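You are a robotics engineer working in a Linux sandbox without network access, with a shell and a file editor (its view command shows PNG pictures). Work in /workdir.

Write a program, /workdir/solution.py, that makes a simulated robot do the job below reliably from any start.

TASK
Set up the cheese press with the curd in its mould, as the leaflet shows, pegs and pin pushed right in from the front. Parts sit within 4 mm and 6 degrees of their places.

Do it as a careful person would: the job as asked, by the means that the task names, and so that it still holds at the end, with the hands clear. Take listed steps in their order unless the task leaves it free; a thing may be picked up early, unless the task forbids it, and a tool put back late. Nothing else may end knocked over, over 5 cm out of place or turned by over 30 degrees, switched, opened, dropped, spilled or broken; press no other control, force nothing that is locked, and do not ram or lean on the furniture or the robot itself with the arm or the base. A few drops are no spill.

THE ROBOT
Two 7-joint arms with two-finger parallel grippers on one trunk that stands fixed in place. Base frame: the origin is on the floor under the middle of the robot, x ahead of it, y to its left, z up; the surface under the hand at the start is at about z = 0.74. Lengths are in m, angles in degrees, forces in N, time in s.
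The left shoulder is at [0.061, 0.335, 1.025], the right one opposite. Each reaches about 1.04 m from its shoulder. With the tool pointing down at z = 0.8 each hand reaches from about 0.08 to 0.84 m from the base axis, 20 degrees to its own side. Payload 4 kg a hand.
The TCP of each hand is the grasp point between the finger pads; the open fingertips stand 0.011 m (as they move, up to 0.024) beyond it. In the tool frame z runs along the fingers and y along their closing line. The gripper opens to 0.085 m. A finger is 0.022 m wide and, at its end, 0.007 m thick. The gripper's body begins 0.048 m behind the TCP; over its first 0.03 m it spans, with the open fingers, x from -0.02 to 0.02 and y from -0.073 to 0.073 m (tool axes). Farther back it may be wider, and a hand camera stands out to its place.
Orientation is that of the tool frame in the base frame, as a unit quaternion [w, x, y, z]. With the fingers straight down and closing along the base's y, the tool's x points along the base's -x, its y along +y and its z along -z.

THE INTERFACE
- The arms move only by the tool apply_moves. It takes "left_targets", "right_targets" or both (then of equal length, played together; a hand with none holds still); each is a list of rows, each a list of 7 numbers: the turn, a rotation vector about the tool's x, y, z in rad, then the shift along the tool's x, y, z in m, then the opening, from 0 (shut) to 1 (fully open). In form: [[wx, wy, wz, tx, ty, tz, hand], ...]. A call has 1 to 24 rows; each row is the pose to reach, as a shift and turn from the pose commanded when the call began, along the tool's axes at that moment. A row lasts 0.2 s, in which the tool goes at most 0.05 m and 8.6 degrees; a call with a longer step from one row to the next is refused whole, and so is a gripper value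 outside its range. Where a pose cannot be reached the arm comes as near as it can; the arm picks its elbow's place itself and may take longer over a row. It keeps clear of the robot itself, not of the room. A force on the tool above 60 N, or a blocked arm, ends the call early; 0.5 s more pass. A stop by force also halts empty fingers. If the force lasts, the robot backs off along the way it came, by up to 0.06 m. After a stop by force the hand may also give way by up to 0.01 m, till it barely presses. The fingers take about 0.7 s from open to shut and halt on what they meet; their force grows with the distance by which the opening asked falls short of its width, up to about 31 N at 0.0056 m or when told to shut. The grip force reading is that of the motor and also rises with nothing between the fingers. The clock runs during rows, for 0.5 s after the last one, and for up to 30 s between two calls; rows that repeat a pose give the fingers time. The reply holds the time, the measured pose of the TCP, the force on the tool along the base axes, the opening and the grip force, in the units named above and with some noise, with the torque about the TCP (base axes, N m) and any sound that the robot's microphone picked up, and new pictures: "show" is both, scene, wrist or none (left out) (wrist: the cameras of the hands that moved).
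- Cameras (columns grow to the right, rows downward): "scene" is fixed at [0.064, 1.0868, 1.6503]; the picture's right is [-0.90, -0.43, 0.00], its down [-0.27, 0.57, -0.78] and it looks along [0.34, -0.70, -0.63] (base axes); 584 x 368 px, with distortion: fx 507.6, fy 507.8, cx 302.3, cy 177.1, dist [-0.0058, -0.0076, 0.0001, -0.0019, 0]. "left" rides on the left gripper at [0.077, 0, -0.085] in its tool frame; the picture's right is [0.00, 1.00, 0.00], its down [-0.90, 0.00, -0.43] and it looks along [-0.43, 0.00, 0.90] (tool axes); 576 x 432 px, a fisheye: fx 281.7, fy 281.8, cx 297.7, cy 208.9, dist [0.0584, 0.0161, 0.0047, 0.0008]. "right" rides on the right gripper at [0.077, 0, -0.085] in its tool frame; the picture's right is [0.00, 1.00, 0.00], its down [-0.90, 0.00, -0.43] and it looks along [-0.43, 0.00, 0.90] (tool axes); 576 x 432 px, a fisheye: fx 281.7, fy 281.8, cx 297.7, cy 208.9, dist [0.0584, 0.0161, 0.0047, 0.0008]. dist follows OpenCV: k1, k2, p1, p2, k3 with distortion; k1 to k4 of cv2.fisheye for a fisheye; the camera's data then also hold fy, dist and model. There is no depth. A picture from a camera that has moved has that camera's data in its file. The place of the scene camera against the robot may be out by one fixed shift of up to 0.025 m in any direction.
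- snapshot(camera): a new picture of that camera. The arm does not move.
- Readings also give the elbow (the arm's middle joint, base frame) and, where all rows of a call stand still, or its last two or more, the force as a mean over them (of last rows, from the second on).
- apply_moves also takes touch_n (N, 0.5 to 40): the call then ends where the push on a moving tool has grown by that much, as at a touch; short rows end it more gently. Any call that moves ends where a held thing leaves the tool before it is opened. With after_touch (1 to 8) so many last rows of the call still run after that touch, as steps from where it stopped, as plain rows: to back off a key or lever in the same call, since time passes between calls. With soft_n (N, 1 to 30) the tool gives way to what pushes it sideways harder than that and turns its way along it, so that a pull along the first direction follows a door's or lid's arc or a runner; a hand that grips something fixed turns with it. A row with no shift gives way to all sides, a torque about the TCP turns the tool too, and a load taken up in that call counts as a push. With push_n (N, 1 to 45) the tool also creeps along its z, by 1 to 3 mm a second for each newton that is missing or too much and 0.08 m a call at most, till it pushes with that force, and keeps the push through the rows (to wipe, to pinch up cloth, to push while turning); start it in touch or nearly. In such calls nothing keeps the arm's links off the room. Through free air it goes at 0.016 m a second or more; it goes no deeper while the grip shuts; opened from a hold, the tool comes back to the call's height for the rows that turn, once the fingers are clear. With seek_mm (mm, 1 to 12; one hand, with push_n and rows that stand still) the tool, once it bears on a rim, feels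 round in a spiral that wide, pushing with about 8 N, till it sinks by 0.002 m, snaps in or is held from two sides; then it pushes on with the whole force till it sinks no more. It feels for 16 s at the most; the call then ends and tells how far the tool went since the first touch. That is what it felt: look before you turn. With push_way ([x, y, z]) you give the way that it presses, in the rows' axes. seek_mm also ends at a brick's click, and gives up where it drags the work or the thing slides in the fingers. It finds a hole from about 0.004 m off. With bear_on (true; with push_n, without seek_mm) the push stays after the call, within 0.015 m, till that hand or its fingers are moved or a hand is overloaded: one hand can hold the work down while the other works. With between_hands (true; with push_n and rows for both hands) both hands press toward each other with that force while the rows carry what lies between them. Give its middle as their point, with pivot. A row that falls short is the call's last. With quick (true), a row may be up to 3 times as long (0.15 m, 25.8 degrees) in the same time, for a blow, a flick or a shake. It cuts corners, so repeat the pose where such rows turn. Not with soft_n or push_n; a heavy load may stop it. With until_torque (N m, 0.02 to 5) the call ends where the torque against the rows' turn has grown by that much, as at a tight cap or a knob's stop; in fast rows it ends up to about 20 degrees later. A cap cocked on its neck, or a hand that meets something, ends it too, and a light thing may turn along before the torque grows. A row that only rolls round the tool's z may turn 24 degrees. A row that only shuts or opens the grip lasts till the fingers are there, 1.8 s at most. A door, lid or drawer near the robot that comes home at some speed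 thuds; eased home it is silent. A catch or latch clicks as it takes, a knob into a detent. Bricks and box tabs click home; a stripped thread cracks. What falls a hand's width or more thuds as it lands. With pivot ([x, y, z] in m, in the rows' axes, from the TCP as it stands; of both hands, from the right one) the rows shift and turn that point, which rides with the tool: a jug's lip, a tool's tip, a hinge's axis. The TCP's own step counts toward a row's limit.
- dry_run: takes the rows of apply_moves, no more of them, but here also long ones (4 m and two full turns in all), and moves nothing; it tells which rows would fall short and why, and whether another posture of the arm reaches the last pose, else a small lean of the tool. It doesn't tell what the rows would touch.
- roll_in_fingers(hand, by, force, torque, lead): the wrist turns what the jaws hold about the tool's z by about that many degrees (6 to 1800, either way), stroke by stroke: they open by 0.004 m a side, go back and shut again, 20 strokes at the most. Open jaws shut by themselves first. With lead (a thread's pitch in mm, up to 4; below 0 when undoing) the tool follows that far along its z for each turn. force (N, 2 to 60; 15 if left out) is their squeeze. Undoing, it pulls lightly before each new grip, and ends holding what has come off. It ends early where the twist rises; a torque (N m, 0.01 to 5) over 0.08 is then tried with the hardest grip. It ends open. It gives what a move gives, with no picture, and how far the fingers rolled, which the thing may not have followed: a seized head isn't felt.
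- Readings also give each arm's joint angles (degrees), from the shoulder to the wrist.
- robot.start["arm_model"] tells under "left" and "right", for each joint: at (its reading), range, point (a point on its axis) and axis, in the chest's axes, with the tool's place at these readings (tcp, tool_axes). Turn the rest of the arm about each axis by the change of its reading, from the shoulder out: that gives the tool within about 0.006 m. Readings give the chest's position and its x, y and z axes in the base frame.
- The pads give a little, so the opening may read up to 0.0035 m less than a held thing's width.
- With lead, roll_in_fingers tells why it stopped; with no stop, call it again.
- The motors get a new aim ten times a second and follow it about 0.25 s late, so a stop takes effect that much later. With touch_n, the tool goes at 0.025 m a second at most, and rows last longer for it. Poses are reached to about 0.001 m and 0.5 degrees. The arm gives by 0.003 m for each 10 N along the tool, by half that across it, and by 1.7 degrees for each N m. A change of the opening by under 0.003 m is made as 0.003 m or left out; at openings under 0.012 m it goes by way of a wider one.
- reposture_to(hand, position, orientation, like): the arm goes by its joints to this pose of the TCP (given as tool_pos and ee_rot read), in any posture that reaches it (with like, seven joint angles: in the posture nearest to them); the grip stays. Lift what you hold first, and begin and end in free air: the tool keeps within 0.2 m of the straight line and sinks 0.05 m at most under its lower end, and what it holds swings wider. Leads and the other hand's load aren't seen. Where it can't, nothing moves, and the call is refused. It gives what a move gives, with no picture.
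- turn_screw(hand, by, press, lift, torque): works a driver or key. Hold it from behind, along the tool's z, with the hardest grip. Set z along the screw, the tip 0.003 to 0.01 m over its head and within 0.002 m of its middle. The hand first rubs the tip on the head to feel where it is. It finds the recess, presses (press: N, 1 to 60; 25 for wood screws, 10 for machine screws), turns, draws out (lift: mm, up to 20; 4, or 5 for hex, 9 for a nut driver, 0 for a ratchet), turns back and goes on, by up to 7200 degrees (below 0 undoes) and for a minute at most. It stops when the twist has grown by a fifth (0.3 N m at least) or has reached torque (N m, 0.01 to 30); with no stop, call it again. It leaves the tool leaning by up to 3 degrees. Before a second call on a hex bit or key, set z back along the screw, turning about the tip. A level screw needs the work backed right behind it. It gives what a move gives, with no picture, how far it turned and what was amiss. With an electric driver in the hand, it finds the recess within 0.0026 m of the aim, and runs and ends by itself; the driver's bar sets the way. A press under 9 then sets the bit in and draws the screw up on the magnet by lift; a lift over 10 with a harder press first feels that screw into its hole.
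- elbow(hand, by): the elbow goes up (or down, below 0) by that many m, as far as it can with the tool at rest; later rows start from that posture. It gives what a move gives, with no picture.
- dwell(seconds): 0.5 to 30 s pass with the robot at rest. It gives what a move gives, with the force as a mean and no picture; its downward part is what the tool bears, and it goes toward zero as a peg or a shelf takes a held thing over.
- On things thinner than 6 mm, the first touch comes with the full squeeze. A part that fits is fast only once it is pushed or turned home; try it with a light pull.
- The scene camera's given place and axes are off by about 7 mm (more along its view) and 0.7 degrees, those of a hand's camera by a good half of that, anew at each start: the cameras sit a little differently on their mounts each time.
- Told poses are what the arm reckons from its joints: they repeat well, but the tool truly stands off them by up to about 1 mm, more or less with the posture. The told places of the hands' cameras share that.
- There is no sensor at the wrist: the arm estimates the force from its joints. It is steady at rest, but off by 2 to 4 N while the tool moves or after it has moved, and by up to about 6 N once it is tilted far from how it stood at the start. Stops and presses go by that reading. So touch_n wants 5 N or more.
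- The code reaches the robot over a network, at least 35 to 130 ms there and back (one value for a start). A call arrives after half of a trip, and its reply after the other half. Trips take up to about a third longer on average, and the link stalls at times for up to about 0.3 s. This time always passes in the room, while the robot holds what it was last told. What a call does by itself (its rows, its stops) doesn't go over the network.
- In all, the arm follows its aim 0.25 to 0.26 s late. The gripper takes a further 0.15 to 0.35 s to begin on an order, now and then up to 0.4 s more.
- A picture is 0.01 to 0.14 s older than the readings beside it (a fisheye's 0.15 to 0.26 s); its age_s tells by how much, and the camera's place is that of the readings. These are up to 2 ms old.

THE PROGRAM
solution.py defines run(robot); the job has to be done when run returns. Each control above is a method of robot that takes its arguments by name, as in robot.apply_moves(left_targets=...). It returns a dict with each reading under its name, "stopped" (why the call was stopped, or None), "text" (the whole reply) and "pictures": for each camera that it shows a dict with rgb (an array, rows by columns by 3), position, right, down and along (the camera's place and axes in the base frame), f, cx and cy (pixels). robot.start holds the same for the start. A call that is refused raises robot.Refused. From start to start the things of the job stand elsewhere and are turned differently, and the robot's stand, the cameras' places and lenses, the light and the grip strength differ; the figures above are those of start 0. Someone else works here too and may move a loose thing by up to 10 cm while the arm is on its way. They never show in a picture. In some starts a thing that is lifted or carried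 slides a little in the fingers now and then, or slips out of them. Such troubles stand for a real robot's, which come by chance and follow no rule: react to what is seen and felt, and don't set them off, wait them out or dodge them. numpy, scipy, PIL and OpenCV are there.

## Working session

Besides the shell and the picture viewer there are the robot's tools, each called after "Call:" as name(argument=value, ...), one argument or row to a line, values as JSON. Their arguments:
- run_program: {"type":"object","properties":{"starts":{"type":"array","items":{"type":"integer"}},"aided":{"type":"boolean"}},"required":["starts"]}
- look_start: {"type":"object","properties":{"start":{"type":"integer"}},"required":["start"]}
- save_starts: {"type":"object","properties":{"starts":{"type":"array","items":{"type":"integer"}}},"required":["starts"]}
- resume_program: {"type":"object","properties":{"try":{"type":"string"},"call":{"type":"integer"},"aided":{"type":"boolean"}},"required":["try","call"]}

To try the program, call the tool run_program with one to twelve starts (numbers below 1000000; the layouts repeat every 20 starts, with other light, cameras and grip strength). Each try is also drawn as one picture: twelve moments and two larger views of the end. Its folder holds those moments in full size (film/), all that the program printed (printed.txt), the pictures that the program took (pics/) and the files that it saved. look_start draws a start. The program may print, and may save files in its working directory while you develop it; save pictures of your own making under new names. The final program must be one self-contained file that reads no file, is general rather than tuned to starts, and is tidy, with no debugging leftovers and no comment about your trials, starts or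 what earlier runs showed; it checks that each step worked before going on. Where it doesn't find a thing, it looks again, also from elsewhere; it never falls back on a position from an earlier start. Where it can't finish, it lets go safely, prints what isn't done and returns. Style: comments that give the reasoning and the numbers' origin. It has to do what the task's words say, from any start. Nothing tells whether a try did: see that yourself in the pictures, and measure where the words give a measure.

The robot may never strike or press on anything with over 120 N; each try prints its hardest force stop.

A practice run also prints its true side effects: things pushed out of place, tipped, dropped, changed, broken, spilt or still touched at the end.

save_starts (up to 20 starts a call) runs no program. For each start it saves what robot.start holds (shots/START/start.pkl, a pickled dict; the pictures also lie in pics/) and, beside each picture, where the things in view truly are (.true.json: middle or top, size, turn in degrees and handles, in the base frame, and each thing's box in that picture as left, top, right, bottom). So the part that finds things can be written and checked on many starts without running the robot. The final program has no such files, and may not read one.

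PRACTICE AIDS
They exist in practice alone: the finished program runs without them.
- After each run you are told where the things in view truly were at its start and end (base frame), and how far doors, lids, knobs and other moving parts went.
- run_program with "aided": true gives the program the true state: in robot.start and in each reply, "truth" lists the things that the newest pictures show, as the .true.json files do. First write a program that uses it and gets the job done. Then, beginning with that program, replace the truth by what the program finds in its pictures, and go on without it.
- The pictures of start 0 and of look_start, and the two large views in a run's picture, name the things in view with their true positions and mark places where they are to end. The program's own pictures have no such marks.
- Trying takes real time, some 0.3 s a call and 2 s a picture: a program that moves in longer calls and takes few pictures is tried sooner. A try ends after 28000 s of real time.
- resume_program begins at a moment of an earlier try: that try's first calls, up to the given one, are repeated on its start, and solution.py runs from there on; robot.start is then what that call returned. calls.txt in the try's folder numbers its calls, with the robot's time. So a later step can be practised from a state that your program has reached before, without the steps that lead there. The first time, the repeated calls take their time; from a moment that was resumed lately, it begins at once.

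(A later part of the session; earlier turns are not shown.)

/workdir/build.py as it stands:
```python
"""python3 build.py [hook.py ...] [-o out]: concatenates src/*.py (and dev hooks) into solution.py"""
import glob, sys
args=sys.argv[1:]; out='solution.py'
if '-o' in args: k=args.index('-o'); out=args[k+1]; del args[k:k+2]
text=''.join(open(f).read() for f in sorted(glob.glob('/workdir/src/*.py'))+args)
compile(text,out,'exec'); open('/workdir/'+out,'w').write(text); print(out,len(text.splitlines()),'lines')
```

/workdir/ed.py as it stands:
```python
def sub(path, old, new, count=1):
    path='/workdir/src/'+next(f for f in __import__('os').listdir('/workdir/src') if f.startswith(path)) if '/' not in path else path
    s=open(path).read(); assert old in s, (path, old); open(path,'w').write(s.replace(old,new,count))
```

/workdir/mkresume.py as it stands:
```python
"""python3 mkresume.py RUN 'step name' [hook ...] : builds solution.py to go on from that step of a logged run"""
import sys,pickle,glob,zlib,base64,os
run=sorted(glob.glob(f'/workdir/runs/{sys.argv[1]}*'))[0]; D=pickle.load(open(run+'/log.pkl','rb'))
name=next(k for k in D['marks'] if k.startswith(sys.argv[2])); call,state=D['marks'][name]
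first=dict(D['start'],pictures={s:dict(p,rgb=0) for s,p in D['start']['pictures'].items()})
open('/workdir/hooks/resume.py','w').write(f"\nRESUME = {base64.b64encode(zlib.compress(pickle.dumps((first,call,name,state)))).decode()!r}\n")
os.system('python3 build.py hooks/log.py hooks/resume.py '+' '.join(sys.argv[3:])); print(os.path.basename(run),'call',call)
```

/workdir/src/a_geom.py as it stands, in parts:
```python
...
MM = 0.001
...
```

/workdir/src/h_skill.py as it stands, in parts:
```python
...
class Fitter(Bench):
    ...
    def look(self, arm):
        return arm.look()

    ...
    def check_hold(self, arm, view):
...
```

```bash
cd /workdir; export OMP_NUM_THREADS=1 OPENBLAS_NUM_THREADS=1; python3 lg.py 020; ls runs/020_start0; awk '$1>=123' runs/020_start0/trace.txt | cut -c1-260; tail -20 runs/020_start0/printed.txt
```

```text
survey: 0r@6:look_round 1r@9:look_round 2r@12:look_round 3r@15:look_round 4l@20:look_round 5l@23:look_round 6l@26:look_round 7l@29:look_round 
whey cup: 8r@36:take 9r@39:take 10r@43:take 11r@46:line_up 12r@49:insert 13r@52:let_go 
drip pan: 14l@59:take 15l@62:take 16l@66:take 17l@70:line_up 18l@72:line_up 19l@75:insert 20l@78:let_go 
mould: 21l@83:take 22l@86:take 23l@90:take 24l@94:line_up 25l@97:insert 26l@100:let_go 
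liner: 27l@104:take 28l@107:take 29l@111:take 30l@114:line_up 31l@116:line_up 32l@120:insert 33l@123:let_go 
curd: 34l@127:take 35l@130:take 36l@134:take 37l@138:line_up 38l@141:insert 
calls.txt
film
film.png
log.pkl
pics
printed.txt
solution.py
trace.txt
123 t=230 l _afollow<look<_look<look 3 [0. 0. 0.] {'show': 'wrist'} pos [506.   74.4 919.7] F [0.1, 1.8, -0.8] w 77.3 g 0.0  
124 t=231 l _afollow<set_fingers<take<fit_part 2 [0. 0. 0.]  pos [506.   74.4 919.8] F [0.0, 1.8, -0.8] w 69.1 g 0.0  
126 t=237 l _afollow<travel<take<fit_part 22 [-298.1  352.3   91.2]  pos [459.4 533.9 828. ] F [-1.1, 2.3, 0.5] w 69.1 g 0.0  
127 t=238 l _afollow<look<_look<look 3 [0. 0. 0.] {'show': 'wrist'} pos [459.3 533.9 828.4] F [-1.3, 2.2, 0.5] w 69.1 g 0.1  
128 t=239 l _afollow<move<take<fit_part 1 [ 0.3 -1.3  1.9]  pos [460.7 533.5 826.3] F [-1.7, 1.6, 0.3] w 69.1 g 0.0  
129 t=242 l _afollow<move<take<fit_part 12 [ 0.  0. 45.] {'touch_n': 7.0} pos [460.5 532.6 780.8] F [-1.1, 2.0, 1.1] w 69.1 g 0.0  
130 t=243 l _afollow<look<_look<look 3 [0. 0. 0.] {'show': 'wrist'} pos [460.8 532.7 781.6] F [-1.2, 2.0, 1.1] w 69.1 g 0.0  
131 t=244 l _afollow<move<take<fit_part 1 [-0.7  0.4 -0.1]  pos [460.4 533.8 781.8] F [0.0, 1.6, 0.9] w 69.1 g 0.0  
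132 t=245 l _afollow<set_fingers<grip<take 2 [0. 0. 0.]  pos [460.8 534.1 782.3] F [0.3, 2.2, 2.4] w 43.2 g 3.9  
133 t=247 l _afollow<move<take<fit_part 6 [  0.   0. -45.]  pos [460.6 533.6 827.4] F [-0.3, 3.1, -1.5] w 43.2 g 4.5  
134 t=248 l _afollow<look<_look<look 3 [0. 0. 0.] {'show': 'wrist'} pos [460.5 533.6 827. ] F [-0.3, 3.0, -1.6] w 43.2 g 3.8  
136 t=254 l _afollow<travel<bring<fit_part 22 [ 350.  -134.1 -232.9]  pos [ 498.4  161.2 1059.6] F [-0.9, 2.5, 1.0] w 43.2 g 4.3  
137 t=256 l _afollow<travel<bring<fit_part 9 [ 85.9 -12.5 149.8]  pos [507.9  75.4 909.5] F [-1.6, 2.5, -1.0] w 43.2 g 3.9  
138 t=258 l _afollow<look<_look<look 3 [0. 0. 0.] {'show': 'wrist'} pos [507.8  75.1 910. ] F [-1.9, 2.7, -1.2] w 43.2 g 4.1  
139 t=258 l _afollow<move<line_up<bring 1 [0.  1.1 0. ]  pos [506.9  74.5 909.7] F [-1.7, 2.2, -1.1] w 43.2 g 4.4  
140 t=260 l _afollow<move<insert<fit_part 13 [ 0.1 -0.  25.5] {'touch_n': 7.0} pos [506.7  75.3 899.9] F [-1.7, 2.5, 0.0] w 46.1 g 0.0 stopped in row 6 (left hand): the held thing left the tool; the commanded pose is now the measured one 
141 t=261 l _afollow<look<_look<look 3 [0. 0. 0.] {'show': 'wrist'} pos [506.8  75.2 899.8] F [-1.7, 2.6, 0.2] w 45.6 g 0.1  
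  mould: short 0.4 None [-1.7  1.3  4.5]
  held [ 0.  -0.  -0.  -0.   0.1  0. ] 0.62
  off its seat by [ 0.5 -0.4  0.1  0.1  0.   0. ] 0.66
[liner call 100 193s]
liner: left 0 1.2
  held [-0.2  0.  -0.   0.   0.   0. ] 0.65
  held [-0.   0.   0.2 -0.   0.1  0. ] 0.62
  held [-0.   0.   0.1 -0.   0.   0. ] 0.63
  liner: short -0.9 None [-0.8  2.9  0.9]
  held [ 0.  -0.   0.  -0.  -0.1  0. ] 0.54
  off its seat by [-0.2  0.1 -0.5  0.2  0.1  0. ] 0.7
[curd call 123 237s]
curd: left 0 1.0
  held [-0.3  0.1 -0.2  0.   0.1 -0. ] 0.39
  held [ 0.1  0.1 -0.1  0.1 -0.   0. ] 0.39
  curd: short 15.4 touch [-1.7  2.5  0. ]
  held [ 17.8   0.    7.2   0.  -11.    0. ] 0.27
check_hold:1282 < insert:1319 < fit_part:1400 < _fit:1501 < run:1408 < run:1517
<run_path>.Trouble: the curd isn't in the hand
[end call 141 270s]
```

```bash
cd /workdir; export OMP_NUM_THREADS=1 OPENBLAS_NUM_THREADS=1; python3 lg.py 020 35 37 38 -s 1.4 -c 90,60,510,432 -b; sed -n 136,142p runs/020_start0/calls.txt
```

```text
136 254.0 s apply_moves
137 256.4 s apply_moves
138 257.5 s apply_moves
139 258.5 s apply_moves
140 260.0 s apply_moves
141 261.1 s apply_moves
```

View /workdir/tmp/a.png

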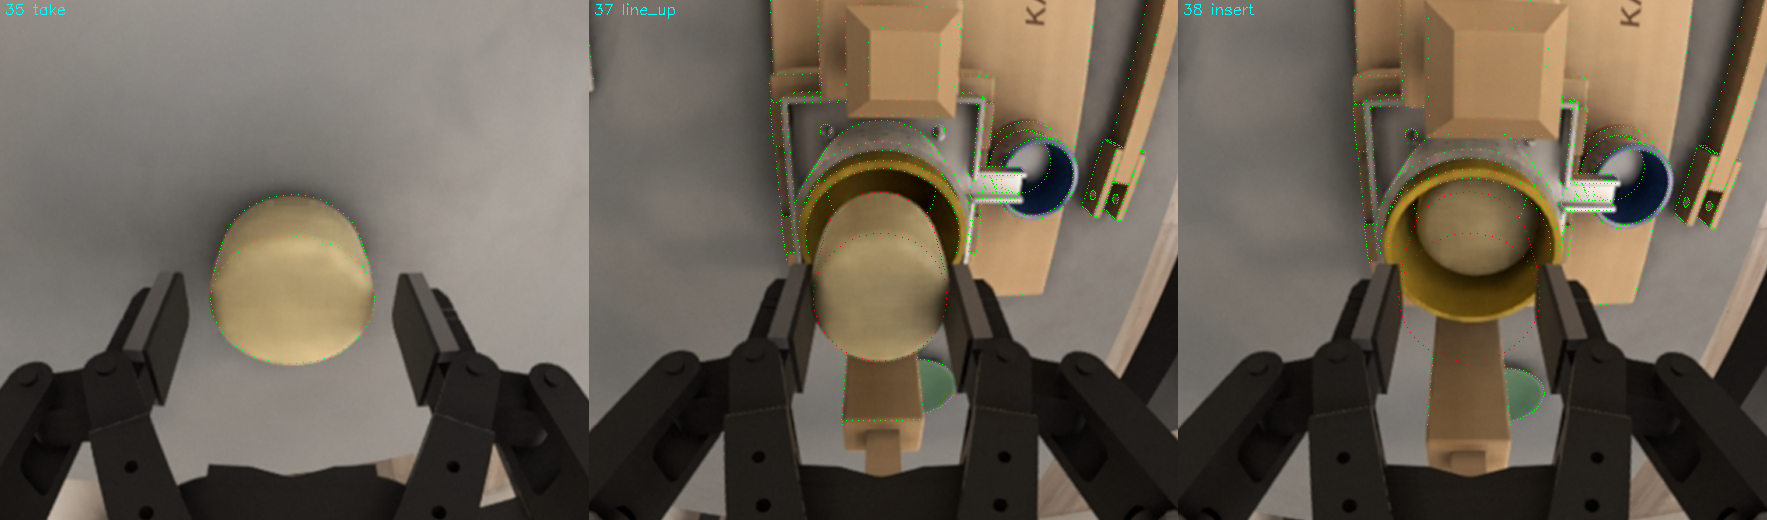

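```bash
cd /workdir; cat > solution.py <<'EOF'
import numpy as np
def run(robot):
    s=robot.start
    print(s['left_grip_width'], s['left_grasp_force'])
    for k in range(13):
        r=robot.apply_moves(left_targets=[[0,0,0,0,0,0.002,44.8/85]], **({'touch_n':7} if k>7 else {}))
        print(k, r['left_tool_pos'], r['left_force'], r['left_grip_width'], r['left_grasp_force'], r['stopped'])
    print(r['text'])
EOF
```

```text
(no output)
```

Call:
resume_program(
  try="020_start0",
  call=139,
)

```text
start 0: the program ran to its end; ended at 268 s after 13 calls; force stops 0; side effects: none; picture: runs/021_start0/film.png
truly, at the start (base frame, m): cheese press frame middle [0.475, 0.019, 0.858], turned -89.0 degrees; whey cup middle [0.323, 0.235, 0.755], turned 8.0 degrees; drip pan middle [0.35, 0.38, 0.748], turned -86.0 degrees; cheese mould middle [0.621, 0.49, 0.765], turned -99.0 degrees; mould liner middle [0.58, 0.265, 0.769], turned 130.0 degrees; curd round middle [0.461, 0.533, 0.757], turned -132.0 degrees; mould follower middle [0.557, -0.198, 0.757], turned -173.0 degrees; guide bar middle [0.361, -0.341, 0.748], turned 98.0 degrees; locking peg middle [0.424, -0.178, 0.747], turned -97.0 degrees; locking peg middle [0.456, -0.222, 0.747], turned -68.0 degrees; plunger middle [0.577, -0.267, 0.781], turned -113.0 degrees; press lever middle [0.32, -0.039, 0.772], turned -96.0 degrees; pivot pin middle [0.51, -0.332, 0.747], turned -120.0 degrees; large press weight middle [0.595, -0.353, 0.748], turned 118.0 degrees; small press weight middle [0.658, -0.125, 0.747], turned -50.0 degrees; curd saucer middle [0.47, 0.305, 0.744], turned -90.0 degrees
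truly, at the end (base frame, m): cheese press frame middle [0.475, 0.019, 0.858], turned -89.0 degrees; whey cup middle [0.414, 0.073, 0.775], turned 10.0 degrees; drip pan middle [0.491, 0.074, 0.802], turned -89.0 degrees; cheese mould middle [0.507, 0.075, 0.823], turned -143.0 degrees; mould liner middle [0.506, 0.075, 0.831], turned 130.0 degrees; curd round middle [0.507, 0.075, 0.823], turned -115.0 degrees; mould follower middle [0.557, -0.198, 0.757], turned -173.0 degrees; guide bar middle [0.361, -0.341, 0.748], turned 98.0 degrees; locking peg middle [0.424, -0.178, 0.747], turned -97.0 degrees; locking peg middle [0.456, -0.222, 0.747], turned -68.0 degrees; plunger middle [0.577, -0.267, 0.781], turned -113.0 degrees; press lever middle [0.32, -0.039, 0.772], turned -96.0 degrees; pivot pin middle [0.51, -0.332, 0.747], turned -120.0 degrees; large press weight middle [0.595, -0.353, 0.748], turned 118.0 degrees; small press weight middle [0.658, -0.125, 0.747], turned -50.0 degrees; curd saucer middle [0.47, 0.305, 0.744], turned -90.0 degrees
0.0432 4.3
0 [0.5065, 0.0755, 0.9079] [-0.8, 2.5, -1.2] 0.0432 4.1 None
1 [0.5072, 0.0753, 0.9055] [-1.3, 2.7, -1.0] 0.0427 3.0 None
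2 [0.5071, 0.0752, 0.9048] [-0.7, 2.6, -0.1] 0.0456 0.0 stopped in row 1 (left hand): the held thing left the tool; the commanded pose is now the measured one
3 [0.5067, 0.0754, 0.9022] [-1.3, 2.6, 0.0] 0.0456 0.1 None
4 [0.5069, 0.0753, 0.9011] [-1.3, 2.5, 0.7] 0.0456 0.0 None
5 [0.5069, 0.0754, 0.8991] [-0.7, 1.7, 0.9] 0.0456 0.1 None
6 [0.5068, 0.0752, 0.8964] [-0.6, 2.2, 1.0] 0.0456 0.1 None
7 [0.5068, 0.0752, 0.8945] [-0.6, 2.4, 0.4] 0.0456 0.1 None
8 [0.5067, 0.0754, 0.8923] [-1.0, 2.6, 0.9] 0.0456 0.1 None
9 [0.5066, 0.0755, 0.8904] [-0.5, 2.5, 0.6] 0.0456 0.0 None
10 [0.5065, 0.0757, 0.8881] [-0.8, 2.6, 1.1] 0.0456 0.1 None
11 [0.5066, 0.0755, 0.8871] [-0.2, 2.8, 0.7] 0.0456 0.0 None
12 [0.5068, 0.0752, 0.8847] [0.0, 2.4, 0.8] 0.0456 0.0 None
time_s: 268.4
left_tool_pos: [0.5068, 0.0752, 0.8847]
left_ee_rot: [0.001, 0.718, -0.697, -0.003]
left_force: [0.0, 2.4, 0.8]
left_torque: [-0.43, -0.07, 0.12]
left_grip_width: 0.0456
left_grasp_force: 0.0
left_joint angles: [23.5, 37.3, -10.1, 85.5, 7.2, 58.3, 53.0]
left_elbow: [0.295, 0.2342, 1.3601]
right_tool_pos: [0.3598, -0.5193, 1.1201]
right_ee_rot: [0.002, 1.0, 0.002, 0.0]
right_force: [-0.1, 0.2, -2.0]
right_torque: [-0.03, -0.08, -0.02]
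right_grip_width: 0.0607
right_grasp_force: 0.0
right_joint angles: [-23.0, 5.3, 10.5, 87.4, -0.8, 87.4, 33.7]
right_elbow: [0.094, -0.3511, 1.444]
left joints allow a turn about the tool's z of: [160.0, -280.0]
chest position: [-0.0001, 0.0002, 1.0249]
chest axes: [[1.0, 0.0, 0.0], [0.0, 1.0, 0.0], [0.0, 0.0, 1.0]]
```

```bash
cd /workdir; cat > solution.py <<'EOF'
import numpy as np, cv2
def run(robot):
    ims=[]
    def say(k,r):
        print(k, r['time_s'], r['left_tool_pos'], r['left_force'], r['left_grip_width'], r['left_grasp_force'], r['stopped'])
        if 'left' in r.get('pictures',{}): ims.append(np.asarray(r['pictures']['left']['rgb'])[140:360,180:420,::-1])
    for k in range(2):
        say('wait',robot.apply_moves(left_targets=[[0,0,0,0,0,0,44.8/85]]*10,show='wrist'))
    for k in range(10):
        say(k,robot.apply_moves(left_targets=[[0,0,0,0,0,0.001,44.8/85]],show='wrist'))
    cv2.imwrite('seq.png',cv2.resize(np.vstack([np.hstack(ims[:6]),np.hstack(ims[6:12])]),None,fx=1.25,fy=1.25))
EOF
```

```text
(no output)
```

Call:
resume_program(
  try="020_start0",
  call=139,
)

```text
start 0: the program ran to its end; ended at 272 s after 12 calls; force stops 0; side effects: kaas curd is still touched; picture: runs/022_start0/film.png
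truly, at the start (base frame, m): cheese press frame middle [0.475, 0.019, 0.858], turned -89.0 degrees; whey cup middle [0.323, 0.235, 0.755], turned 8.0 degrees; drip pan middle [0.35, 0.38, 0.748], turned -86.0 degrees; cheese mould middle [0.621, 0.49, 0.765], turned -99.0 degrees; mould liner middle [0.58, 0.265, 0.769], turned 130.0 degrees; curd round middle [0.461, 0.533, 0.757], turned -132.0 degrees; mould follower middle [0.557, -0.198, 0.757], turned -173.0 degrees; guide bar middle [0.361, -0.341, 0.748], turned 98.0 degrees; locking peg middle [0.424, -0.178, 0.747], turned -97.0 degrees; locking peg middle [0.456, -0.222, 0.747], turned -68.0 degrees; plunger middle [0.577, -0.267, 0.781], turned -113.0 degrees; press lever middle [0.32, -0.039, 0.772], turned -96.0 degrees; pivot pin middle [0.51, -0.332, 0.747], turned -120.0 degrees; large press weight middle [0.595, -0.353, 0.748], turned 118.0 degrees; small press weight middle [0.658, -0.125, 0.747], turned -50.0 degrees; curd saucer middle [0.47, 0.305, 0.744], turned -90.0 degrees
truly, at the end (base frame, m): cheese press frame middle [0.475, 0.019, 0.858], turned -89.0 degrees; whey cup middle [0.414, 0.073, 0.775], turned 10.0 degrees; drip pan middle [0.491, 0.074, 0.802], turned -89.0 degrees; cheese mould middle [0.507, 0.075, 0.823], turned -143.0 degrees; mould liner middle [0.506, 0.075, 0.831], turned 130.0 degrees; curd round middle [0.507, 0.074, 0.875], turned -115.0 degrees; mould follower middle [0.557, -0.198, 0.757], turned -173.0 degrees; guide bar middle [0.361, -0.341, 0.748], turned 98.0 degrees; locking peg middle [0.424, -0.178, 0.747], turned -97.0 degrees; locking peg middle [0.456, -0.222, 0.747], turned -68.0 degrees; plunger middle [0.577, -0.267, 0.781], turned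 -113.0 degrees; press lever middle [0.32, -0.039, 0.772], turned -96.0 degrees; pivot pin middle [0.51, -0.332, 0.747], turned -120.0 degrees; large press weight middle [0.595, -0.353, 0.748], turned 118.0 degrees; small press weight middle [0.658, -0.125, 0.747], turned -50.0 degrees; curd saucer middle [0.47, 0.305, 0.744], turned -90.0 degrees
wait 261.1 [0.507, 0.0749, 0.9097] [-1.7, 2.1, -1.2] 0.0432 4.0 None
wait 263.7 [0.507, 0.0749, 0.9097] [-1.7, 2.2, -1.2] 0.0432 3.9 None
0 264.5 [0.507, 0.0749, 0.9097] [-1.6, 2.1, -1.1] 0.0432 4.2 None
1 265.3 [0.5068, 0.0749, 0.9084] [-1.3, 2.6, -0.8] 0.0432 4.2 None
2 266.1 [0.5069, 0.0748, 0.907] [-1.5, 2.5, -0.8] 0.0432 4.4 None
3 266.9 [0.5069, 0.0748, 0.9068] [-1.4, 2.6, -0.7] 0.0432 3.4 None
4 267.7 [0.507, 0.0747, 0.9051] [-1.6, 2.6, -0.8] 0.0432 4.1 None
5 268.4 [0.507, 0.0748, 0.9038] [-0.6, 2.7, -0.6] 0.0432 4.2 None
6 269.2 [0.5069, 0.0748, 0.9035] [-0.6, 2.8, -0.6] 0.0432 3.7 None
7 270.0 [0.5071, 0.0749, 0.9019] [-0.6, 2.4, -0.2] 0.0432 3.7 None
8 270.8 [0.5069, 0.0749, 0.9009] [-1.0, 2.3, 0.0] 0.0432 4.5 None
9 271.6 [0.5069, 0.0749, 0.9006] [-1.0, 2.3, 0.0] 0.0432 3.7 None
```

```bash
cd /workdir; export OMP_NUM_THREADS=1 OPENBLAS_NUM_THREADS=1; python3 - <<'EOF'
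from ed import sub
sub('h','''        self.check_hold(arm, self.look(arm))
        if short > 4 * MM:''','''        if stopped and "left the tool" in stopped:
            return
        self.check_hold(arm, self.look(arm))
        if short > 4 * MM:''')
EOF
python3 mkresume.py 020 curd
```

```text
solution.py 1532 lines
020_start0 call 123
```

Call:
resume_program(
  try="020_start0",
  call=123,
)

```text
start 0: the program ran to its end; ended at 262 s after 17 calls; force stops 0; side effects: kaas curd broken; picture: runs/023_start0/film.png
truly, at the start (base frame, m): cheese press frame middle [0.475, 0.019, 0.858], turned -89.0 degrees; whey cup middle [0.323, 0.235, 0.755], turned 8.0 degrees; drip pan middle [0.35, 0.38, 0.748], turned -86.0 degrees; cheese mould middle [0.621, 0.49, 0.765], turned -99.0 degrees; mould liner middle [0.58, 0.265, 0.769], turned 130.0 degrees; curd round middle [0.461, 0.533, 0.757], turned -132.0 degrees; mould follower middle [0.557, -0.198, 0.757], turned -173.0 degrees; guide bar middle [0.361, -0.341, 0.748], turned 98.0 degrees; locking peg middle [0.424, -0.178, 0.747], turned -97.0 degrees; locking peg middle [0.456, -0.222, 0.747], turned -68.0 degrees; plunger middle [0.577, -0.267, 0.781], turned -113.0 degrees; press lever middle [0.32, -0.039, 0.772], turned -96.0 degrees; pivot pin middle [0.51, -0.332, 0.747], turned -120.0 degrees; large press weight middle [0.595, -0.353, 0.748], turned 118.0 degrees; small press weight middle [0.658, -0.125, 0.747], turned -50.0 degrees; curd saucer middle [0.47, 0.305, 0.744], turned -90.0 degrees
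truly, at the end (base frame, m): cheese press frame middle [0.475, 0.019, 0.858], turned -89.0 degrees; whey cup middle [0.414, 0.073, 0.775], turned 10.0 degrees; drip pan middle [0.491, 0.074, 0.802], turned -89.0 degrees; cheese mould middle [0.507, 0.075, 0.823], turned -143.0 degrees; mould liner middle [0.506, 0.075, 0.831], turned 130.0 degrees; curd round middle [0.46, 0.54, 0.757], turned -131.0 degrees; mould follower middle [0.557, -0.198, 0.757], turned -173.0 degrees; guide bar middle [0.361, -0.341, 0.748], turned 98.0 degrees; locking peg middle [0.424, -0.178, 0.747], turned -97.0 degrees; locking peg middle [0.456, -0.222, 0.747], turned -68.0 degrees; plunger middle [0.577, -0.267, 0.781], turned -113.0 degrees; press lever middle [0.32, -0.039, 0.772], turned -96.0 degrees; pivot pin middle [0.51, -0.332, 0.747], turned -120.0 degrees; large press weight middle [0.595, -0.353, 0.748], turned 118.0 degrees; small press weight middle [0.658, -0.125, 0.747], turned -50.0 degrees; curd saucer middle [0.47, 0.305, 0.744], turned -90.0 degrees
[curd call 123 199s]
curd: left 0 1.0
  held [ 9.6  0.   8.2  0.  -7.   0. ] 0.3
  held [ 18.7   0.    4.3   0.  -10.5   0. ] 0.32
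  held [-0.7  0.   0.   0.   0.3  0. ] 0.29
check_hold:1282 < line_up:1305 < bring:1300 < fit_part:1401 < _fit:1503 < run:1410 < run:1519
<run_path>.Trouble: the curd isn't in the hand
[end call 140 228s]
```

```bash
cd /workdir; export OMP_NUM_THREADS=1 OPENBLAS_NUM_THREADS=1; python3 lg.py 023; cut -c1-260 runs/023_start0/trace.txt; python3 lg.py 023 0 1 2 3 -s 1 -c 90,60,510,432 -b
```

```text
curd: 0l@127:take 1l@130:take 2l@134:take 3l@138:line_up 4l@140:line_up 
124 t=231 l _afollow<set_fingers<take<fit_part 2 [0. 0. 0.]  pos [506.   74.6 919.8] F [0.1, 1.8, -0.8] w 69.1 g 0.1  
126 t=236 l _afollow<travel<take<fit_part 22 [-298.1  352.3   91.2]  pos [459.2 533.8 828.1] F [-1.0, 1.7, 0.5] w 69.1 g 0.0  
127 t=238 l _afollow<look<_look<look 3 [0. 0. 0.] {'show': 'wrist'} pos [459.3 533.7 828.9] F [-1.0, 2.0, 0.5] w 69.1 g 0.1  
128 t=238 l _afollow<move<take<fit_part 1 [ 0.1 -1.3  2.2]  pos [460.9 533.2 826.7] F [-0.5, 2.0, 0.6] w 69.1 g 0.2  
129 t=241 l _afollow<move<take<fit_part 12 [ 0.  0. 45.] {'touch_n': 7.0} pos [460.5 533.2 780.9] F [-0.9, 1.2, 0.5] w 69.1 g 0.0  
130 t=243 l _afollow<look<_look<look 3 [0. 0. 0.] {'show': 'wrist'} pos [460.7 533.2 781.3] F [-0.9, 1.2, 0.5] w 69.1 g 0.0  
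131 t=243 l _afollow<move<take<fit_part 1 [-0.2  0.1 -0.3]  pos [460.9 533.3 781.3] F [-0.7, 1.4, 0.1] w 69.1 g 0.0  
132 t=246 l _afollow<set_fingers<grip<take 2 [0. 0. 0.]  pos [460.3 533.  781.1] F [0.2, 2.1, -0.6] w 45.1 g 1.1 stopped in row 2 (left hand): the held thing left the tool; the commanded pose is now the measured one 
133 t=248 l _afollow<move<take<fit_part 6 [  0.2  -0.2 -45. ]  pos [460.2 533.3 826.6] F [0.3, 1.5, -0.9] w 44.9 g 0.0  
134 t=249 l _afollow<look<_look<look 3 [0. 0. 0.] {'show': 'wrist'} pos [460.1 533.3 826.3] F [0.4, 1.5, -0.9] w 44.9 g 0.1  
136 t=254 l _afollow<travel<bring<fit_part 22 [ 240.1  -87.4 -238.5]  pos [ 482.3  279.6 1066.6] F [0.2, 2.6, 0.7] w 44.9 g 0.0  
137 t=258 l _afollow<travel<bring<fit_part 17 [ 71.6 211.4 137.9]  pos [501.6  65.1 916.1] F [-2.0, 2.3, -0.3] w 44.9 g 0.0  
138 t=260 l _afollow<look<_look<look 3 [0. 0. 0.] {'show': 'wrist'} pos [501.4  65.3 916.4] F [-1.8, 2.1, 0.1] w 44.9 g 0.0  
139 t=261 l _afollow<move<line_up<bring 3 [-19.1   0.   -0.2]  pos [492.9  48.5 914. ] F [-2.0, 2.0, 0.1] w 44.9 g 0.1  
140 t=262 l _afollow<look<_look<look 3 [0. 0. 0.] {'show': 'wrist'} pos [492.9  48.6 914.3] F [-1.9, 2.0, 0.0] w 44.9 g 0.1  
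```

View /workdir/tmp/a.png

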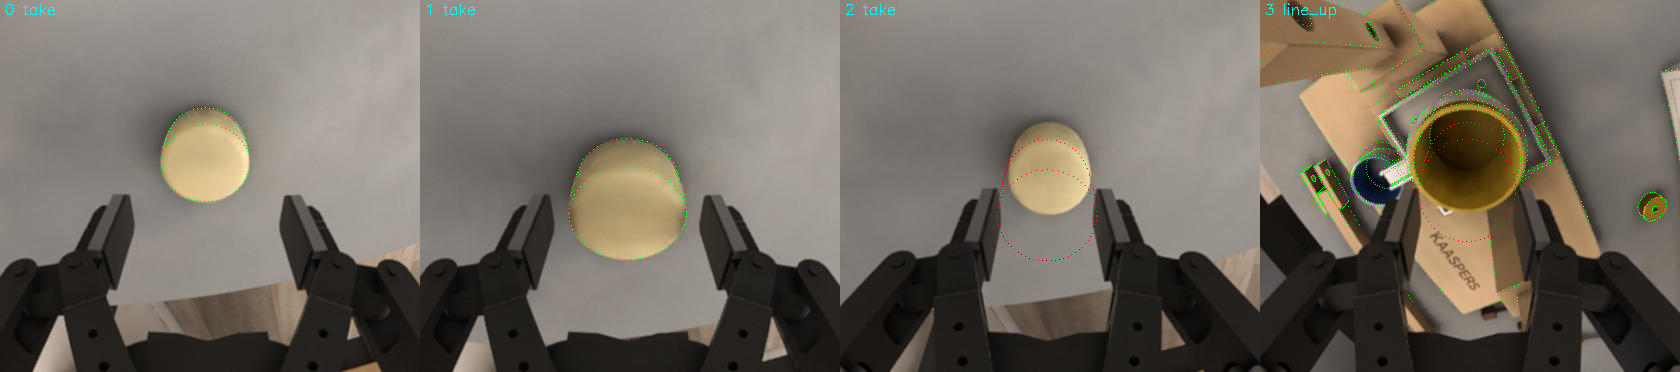

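```bash
cd /workdir; cat > solution.py <<'EOF'
import numpy as np, cv2
def run(robot):
    ims=[]
    def say(k,r):
        print(k, r['time_s'], r['left_tool_pos'], r['left_force'], r['left_grip_width'], r['left_grasp_force'], (r['stopped'] or '')[:70])
        if 'left' in r.get('pictures',{}): ims.append(np.asarray(r['pictures']['left']['rgb'])[170:390,180:420,::-1])
    for w in (56,52.5,49,45.5,45.5,45.5):
        say(w,robot.apply_moves(left_targets=[[0,0,0,0,0,0,w/85]]*3,show='wrist'))
    for k in range(6):
        say(k,robot.apply_moves(left_targets=[[0,0,0,0,0,-0.004*(k<3),45.5/85]]*3,show='wrist'))
    cv2.imwrite('seq.png',cv2.resize(np.vstack([np.hstack(ims[:6]),np.hstack(ims[6:12])]),None,fx=1.25,fy=1.25))
EOF
```

```text
(no output)
```

Call:
resume_program(
  try="023_start0",
  call=131,
)

```text
start 0: the program ran to its end; ended at 260 s after 12 calls; force stops 0; side effects: none; picture: runs/024_start0/film.png
truly, at the start (base frame, m): cheese press frame middle [0.475, 0.019, 0.858], turned -89.0 degrees; whey cup middle [0.323, 0.235, 0.755], turned 8.0 degrees; drip pan middle [0.35, 0.38, 0.748], turned -86.0 degrees; cheese mould middle [0.621, 0.49, 0.765], turned -99.0 degrees; mould liner middle [0.58, 0.265, 0.769], turned 130.0 degrees; curd round middle [0.461, 0.533, 0.757], turned -132.0 degrees; mould follower middle [0.557, -0.198, 0.757], turned -173.0 degrees; guide bar middle [0.361, -0.341, 0.748], turned 98.0 degrees; locking peg middle [0.424, -0.178, 0.747], turned -97.0 degrees; locking peg middle [0.456, -0.222, 0.747], turned -68.0 degrees; plunger middle [0.577, -0.267, 0.781], turned -113.0 degrees; press lever middle [0.32, -0.039, 0.772], turned -96.0 degrees; pivot pin middle [0.51, -0.332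, 0.747], turned -120.0 degrees; large press weight middle [0.595, -0.353, 0.748], turned 118.0 degrees; small press weight middle [0.658, -0.125, 0.747], turned -50.0 degrees; curd saucer middle [0.47, 0.305, 0.744], turned -90.0 degrees
truly, at the end (base frame, m): cheese press frame middle [0.475, 0.019, 0.858], turned -89.0 degrees; whey cup middle [0.414, 0.073, 0.775], turned 10.0 degrees; drip pan middle [0.491, 0.074, 0.802], turned -89.0 degrees; cheese mould middle [0.507, 0.075, 0.823], turned -143.0 degrees; mould liner middle [0.506, 0.075, 0.831], turned 130.0 degrees; curd round middle [0.461, 0.534, 0.757], turned -132.0 degrees; mould follower middle [0.557, -0.198, 0.757], turned -173.0 degrees; guide bar middle [0.361, -0.341, 0.748], turned 98.0 degrees; locking peg middle [0.424, -0.178, 0.747], turned -97.0 degrees; locking peg middle [0.456, -0.222, 0.747], turned -68.0 degrees; plunger middle [0.577, -0.267, 0.781], turned -113.0 degrees; press lever middle [0.32, -0.039, 0.772], turned -96.0 degrees; pivot pin middle [0.51, -0.332, 0.747], turned -120.0 degrees; large press weight middle [0.595, -0.353, 0.748], turned 118.0 degrees; small press weight middle [0.658, -0.125, 0.747], turned -50.0 degrees; curd saucer middle [0.47, 0.305, 0.744], turned -90.0 degrees
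56 245.0 [0.4608, 0.5334, 0.7814] [-0.7, 1.4, 0.1] 0.0564 0.0 
52.5 246.7 [0.4608, 0.5334, 0.7814] [-0.7, 1.4, 0.2] 0.0523 0.0 
49 248.7 [0.461, 0.5334, 0.7811] [0.0, 1.6, 0.5] 0.0492 0.0 stopped in row 3 (left hand): the held thing left the tool; the comman
45.5 250.1 [0.4613, 0.5336, 0.7819] [0.6, 2.5, 2.0] 0.0439 3.9 
45.5 251.3 [0.4613, 0.5336, 0.7819] [0.7, 2.6, 2.2] 0.0439 4.1 
45.5 252.5 [0.4612, 0.5336, 0.7819] [0.6, 2.7, 2.4] 0.0439 4.2 
0 253.7 [0.4609, 0.5333, 0.7846] [-0.8, 2.3, -0.8] 0.0437 3.0 
1 254.7 [0.461, 0.5333, 0.7887] [-0.4, 2.6, 0.3] 0.0463 0.0 stopped in row 3 (left hand): the held thing left the tool; the comman
2 256.6 [0.461, 0.5332, 0.7935] [-0.6, 2.5, 0.8] 0.0461 0.1 
3 257.8 [0.4609, 0.5333, 0.7935] [-0.7, 2.7, 0.3] 0.0461 0.8 
4 259.0 [0.4608, 0.5333, 0.7936] [-0.8, 2.6, 1.3] 0.0461 0.8 
5 260.2 [0.4608, 0.5332, 0.7936] [-0.8, 2.6, 1.3] 0.0461 0.3
```

View /workdir/runs/024_start0/seq.png

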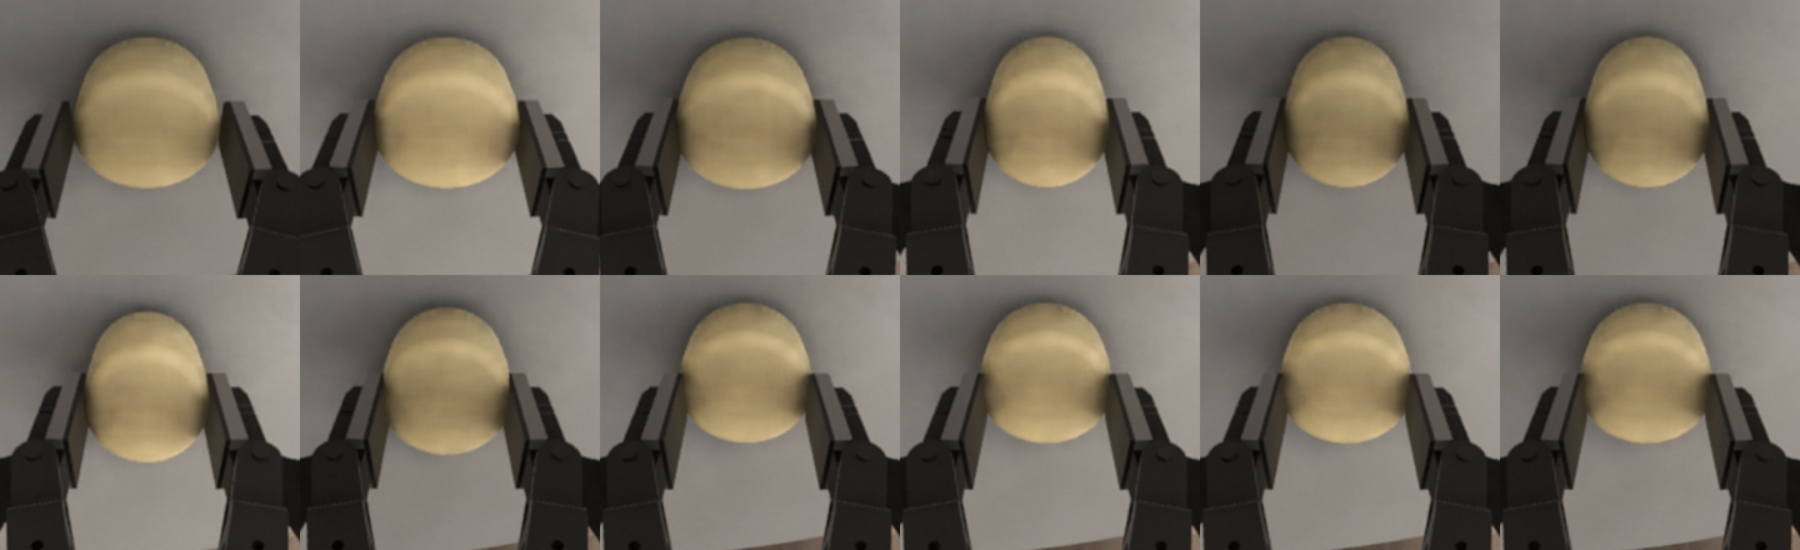

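```bash
cd /workdir; cat > solution.py <<'EOF'
import numpy as np, cv2
def run(robot):
    ims=[]
    def say(k,r):
        print(k, r['left_tool_pos'][2], r['left_force'], round(r['left_grip_width']*1e3,1), r['left_grasp_force'], 'LOST' if r['stopped'] else '', end=' | ')
        if 'left' in r.get('pictures',{}): ims.append(np.asarray(r['pictures']['left']['rgb'])[170:430,180:420,::-1])
    mv=lambda rows,**k: robot.apply_moves(left_targets=rows,**k)
    mv([[0,0,0,0,0,0.007,66/85],[0,0,0,0,0,0.016,66/85]])
    for w in (47.5,47.5,46.5,46.5,45.5,45.5):
        o=w/85
        say(w,mv([[0,0,0,0,0,0,o]]*3,show='wrist'))
        say('up',mv([[0,0,0,0,0,-z,o] for z in (0.005,0.01,0.015,0.02)]))
        say('shake',mv([[0,0,0,x,0,0,o] for x in (0.03,0.06,0.06,0.03,0,0)*3],show='wrist'))
        mv([[0,0,0,0,0,z,o] for z in (0.005,0.01,0.015,0.02)])
        mv([[0,0,0,0,0,0,66/85]]*2); print()
    cv2.imwrite('seq.png',cv2.resize(np.vstack([np.hstack(ims[0::2]),np.hstack(ims[1::2])]),None,fx=1.25,fy=1.25))
EOF
```

```text
(no output)
```

Call:
resume_program(
  try="023_start0",
  call=131,
)

```text
start 0: the program ran to its end; ended at 306 s after 31 calls; force stops 0; side effects: none; picture: runs/025_start0/film.png
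truly, at the start (base frame, m): cheese press frame middle [0.475, 0.019, 0.858], turned -89.0 degrees; whey cup middle [0.323, 0.235, 0.755], turned 8.0 degrees; drip pan middle [0.35, 0.38, 0.748], turned -86.0 degrees; cheese mould middle [0.621, 0.49, 0.765], turned -99.0 degrees; mould liner middle [0.58, 0.265, 0.769], turned 130.0 degrees; curd round middle [0.461, 0.533, 0.757], turned -132.0 degrees; mould follower middle [0.557, -0.198, 0.757], turned -173.0 degrees; guide bar middle [0.361, -0.341, 0.748], turned 98.0 degrees; locking peg middle [0.424, -0.178, 0.747], turned -97.0 degrees; locking peg middle [0.456, -0.222, 0.747], turned -68.0 degrees; plunger middle [0.577, -0.267, 0.781], turned -113.0 degrees; press lever middle [0.32, -0.039, 0.772], turned -96.0 degrees; pivot pin middle [0.51, -0.332, 0.747], turned -120.0 degrees; large press weight middle [0.595, -0.353, 0.748], turned 118.0 degrees; small press weight middle [0.658, -0.125, 0.747], turned -50.0 degrees; curd saucer middle [0.47, 0.305, 0.744], turned -90.0 degrees
truly, at the end (base frame, m): cheese press frame middle [0.475, 0.019, 0.858], turned -89.0 degrees; whey cup middle [0.414, 0.073, 0.775], turned 10.0 degrees; drip pan middle [0.491, 0.074, 0.802], turned -89.0 degrees; cheese mould middle [0.507, 0.075, 0.823], turned -143.0 degrees; mould liner middle [0.506, 0.075, 0.831], turned 130.0 degrees; curd round middle [0.439, 0.454, 0.757], turned -127.0 degrees; mould follower middle [0.557, -0.198, 0.757], turned -173.0 degrees; guide bar middle [0.361, -0.341, 0.748], turned 98.0 degrees; locking peg middle [0.424, -0.178, 0.747], turned -97.0 degrees; locking peg middle [0.456, -0.222, 0.747], turned -68.0 degrees; plunger middle [0.577, -0.267, 0.781], turned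 -113.0 degrees; press lever middle [0.32, -0.039, 0.772], turned -96.0 degrees; pivot pin middle [0.51, -0.332, 0.747], turned -120.0 degrees; large press weight middle [0.595, -0.353, 0.748], turned 118.0 degrees; small press weight middle [0.658, -0.125, 0.747], turned -50.0 degrees; curd saucer middle [0.47, 0.305, 0.744], turned -90.0 degrees
47.5 0.7663 [-0.7, 2.0, 2.6] 48.0 1.7  | up 0.7854 [-0.8, 0.7, -1.8] 48.0 1.4  | shake 0.7852 [0.0, 1.8, -0.2] 48.0 1.2  | 
47.5 0.7671 [-2.4, 2.0, 4.6] 45.6 3.6  | up 0.7858 [-1.5, 2.5, -1.4] 45.6 3.0  | shake 0.7853 [-0.3, 1.0, 0.6] 43.9 0.0 LOST | 
46.5 0.7654 [-0.2, 2.6, 0.6] 47.3 0.0  | up 0.7856 [-0.7, 2.0, -0.4] 47.3 0.1  | shake 0.7851 [-1.1, 1.5, 0.5] 46.3 0.0  | 
46.5 0.7652 [-1.1, 2.2, 0.0] 46.3 0.0  | up 0.7857 [-0.5, 1.2, -0.9] 46.3 0.2  | shake 0.785 [-1.8, 1.4, 0.3] 46.3 0.1  | 
45.5 0.7654 [-1.9, 2.5, 0.9] 45.1 0.1  | up 0.7858 [-1.2, 3.4, -1.1] 45.1 0.0  | shake 0.7852 [0.5, 1.6, -0.3] 45.1 0.0  | 
45.5 0.7653 [-0.1, 2.7, 0.3] 45.1 0.0  | up 0.7854 [-0.7, 2.8, -0.5] 45.1 0.0  | shake 0.785 [-0.4, 1.7, -0.5] 45.1 0.1  |
```

View /workdir/runs/025_start0/seq.png

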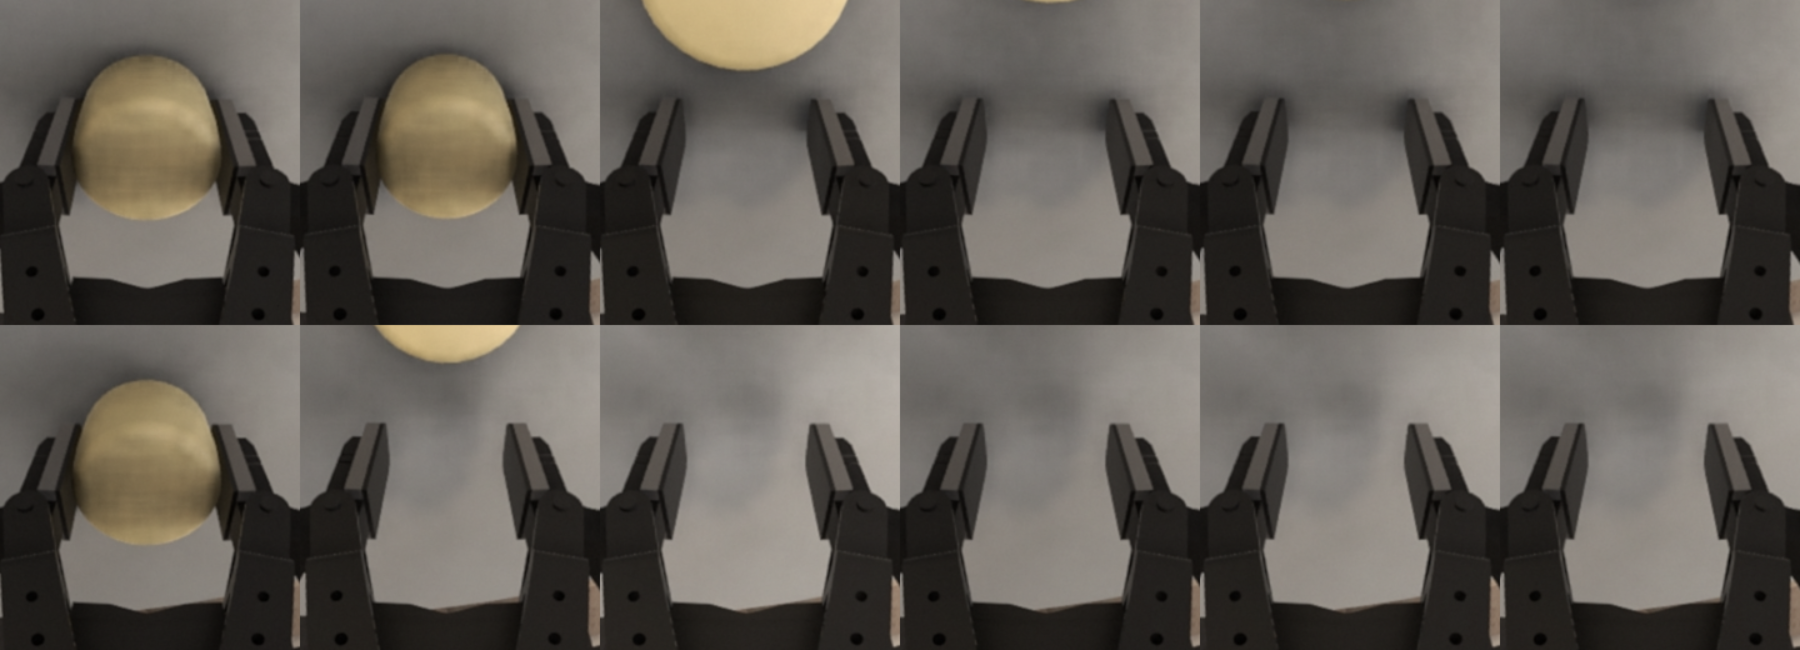

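```bash
cd /workdir; cat > solution.py <<'EOF'
import numpy as np, cv2
def run(robot):
    def say(r):
        print(f"{r['left_grip_width']*1e3:.1f}{'!' if r['stopped'] else ''}", end=' ')
    mv=lambda rows,**k: robot.apply_moves(left_targets=rows,**k)
    mv([[0,0,0,0,0,-z,69/85] for z in (0.03,0.06)])
    for w in (45,45,45,45,45,45,45,45,45,45):
        o=w/85
        say(mv([[0,0,0,0,0,0,69/85]]*2)); print('->',w,end=': ')
        for k in range(2): say(mv([[0,0,0,0,0,0,o]]*2))
        print('z',end=' ')
        for k in range(4): say(mv([[0,0,0,0,0,0.004*(-1)**k,o]]))
        print('x',end=' ')
        for k in range(3): say(mv([[0,0,0,x,0,0,o] for x in (0.03,0.06,0.06,0.03,0,0)]))
        print('y',end=' ')
        for k in range(3): say(mv([[0,0,0,0,x,0,o] for x in (0.03,0.06,0.06,0.03,0,0)]))
        print()
EOF
```

```text
(no output)
```

Call:
resume_program(
  try="023_start0",
  call=131,
)

```text
start 0: the program ran to its end; ended at 423 s after 131 calls; force stops 0; side effects: none; picture: runs/026_start0/film.png
truly, at the start (base frame, m): cheese press frame middle [0.475, 0.019, 0.858], turned -89.0 degrees; whey cup middle [0.323, 0.235, 0.755], turned 8.0 degrees; drip pan middle [0.35, 0.38, 0.748], turned -86.0 degrees; cheese mould middle [0.621, 0.49, 0.765], turned -99.0 degrees; mould liner middle [0.58, 0.265, 0.769], turned 130.0 degrees; curd round middle [0.461, 0.533, 0.757], turned -132.0 degrees; mould follower middle [0.557, -0.198, 0.757], turned -173.0 degrees; guide bar middle [0.361, -0.341, 0.748], turned 98.0 degrees; locking peg middle [0.424, -0.178, 0.747], turned -97.0 degrees; locking peg middle [0.456, -0.222, 0.747], turned -68.0 degrees; plunger middle [0.577, -0.267, 0.781], turned -113.0 degrees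; press lever middle [0.32, -0.039, 0.772], turned -96.0 degrees; pivot pin middle [0.51, -0.332, 0.747], turned -120.0 degrees; large press weight middle [0.595, -0.353, 0.748], turned 118.0 degrees; small press weight middle [0.658, -0.125, 0.747], turned -50.0 degrees; curd saucer middle [0.47, 0.305, 0.744], turned -90.0 degrees
truly, at the end (base frame, m): cheese press frame middle [0.475, 0.019, 0.858], turned -89.0 degrees; whey cup middle [0.414, 0.073, 0.775], turned 10.0 degrees; drip pan middle [0.491, 0.074, 0.802], turned -89.0 degrees; cheese mould middle [0.507, 0.075, 0.823], turned -143.0 degrees; mould liner middle [0.506, 0.075, 0.831], turned 130.0 degrees; curd round middle [0.461, 0.533, 0.757], turned -132.0 degrees; mould follower middle [0.557, -0.198, 0.757], turned -173.0 degrees; guide bar middle [0.361, -0.341, 0.748], turned 98.0 degrees; locking peg middle [0.424, -0.178, 0.747], turned -97.0 degrees; locking peg middle [0.456, -0.222, 0.747], turned -68.0 degrees; plunger middle [0.577, -0.267, 0.781], turned -113.0 degrees; press lever middle [0.32, -0.039, 0.772], turned -96.0 degrees; pivot pin middle [0.51, -0.332, 0.747], turned -120.0 degrees; large press weight middle [0.595, -0.353, 0.748], turned 118.0 degrees; small press weight middle [0.658, -0.125, 0.747], turned -50.0 degrees; curd saucer middle [0.47, 0.305, 0.744], turned -90.0 degrees
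69.1 -> 45: 45.1 45.1 z 45.1 45.1 45.1 45.1 x 45.1 45.1 45.1 y 45.1 45.1 45.1 
69.1 -> 45: 45.1 45.1 z 45.1 45.1 45.1 45.1 x 45.1 45.1 45.1 y 45.1 45.1 45.1 
69.1 -> 45: 45.1 45.1 z 45.1 45.1 45.1 45.1 x 45.1 45.1 45.1 y 45.1 45.1 45.1 
69.1 -> 45: 45.1 45.1 z 45.1 45.1 45.1 45.1 x 45.1 45.1 45.1 y 45.1 45.1 45.1 
69.1 -> 45: 45.1 45.1 z 45.1 45.1 45.1 45.1 x 45.1 45.1 45.1 y 45.1 45.1 45.1 
69.1 -> 45: 45.1 45.1 z 45.1 45.1 45.1 45.1 x 45.1 45.1 45.1 y 45.1 45.1 45.1 
69.1 -> 45: 45.1 45.1 z 45.1 45.1 45.1 45.1 x 45.1 45.1 45.1 y 45.1 45.1 45.1 
69.1 -> 45: 45.1 45.1 z 45.1 45.1 45.1 45.1 x 45.1 45.1 45.1 y 45.1 45.1 45.1 
69.1 -> 45: 45.1 45.1 z 45.1 45.1 45.1 45.1 x 45.1 45.1 45.1 y 45.1 45.1 45.1 
69.1 -> 45: 45.1 45.1 z 45.1 45.1 45.1 45.1 x 45.1 45.1 45.1 y 45.1 45.1 45.1
```

```bash
cd /workdir; cat > solution.py <<'EOF'
import numpy as np, cv2
def run(robot):
    def say(r):
        print(f"{r['left_grip_width']*1e3:.1f}/{r['left_grasp_force']:.1f}{'!' if r['stopped'] else ''}", end=' ')
        return r
    mv=lambda rows,**k: robot.apply_moves(left_targets=rows,**k)
    mv([[0,0,0,0,0,0.007,66/85],[0,0,0,0,0,0.016,66/85]])
    for w in (49,49,48,48,47.5,47.5,47,47,46,46):
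        o=w/85
        t=mv([[0,0,0,0,0,0,66/85]]*2)['time_s']; print('->',w,end=': ')
        r=say(mv([[0,0,0,0,0,0,o]])); print(f"({r['time_s']-t:.1f}s)",end=' ')
        for k in range(2): say(mv([[0,0,0,0,0,0,o]]))
        print('up',end=' ')
        say(mv([[0,0,0,0,0,-0.003,o]]))
        for k in range(2): say(mv([[0,0,0,0,0,0,o]]*10))
        print('z',end=' ')
        for k in range(3): say(mv([[0,0,0,0,0,z,o] for z in (-0.003,-0.006,-0.003,0)*2]))
        mv([[0,0,0,0,0,0.003,o]])
        print()
EOF
```

```text
(no output)
```

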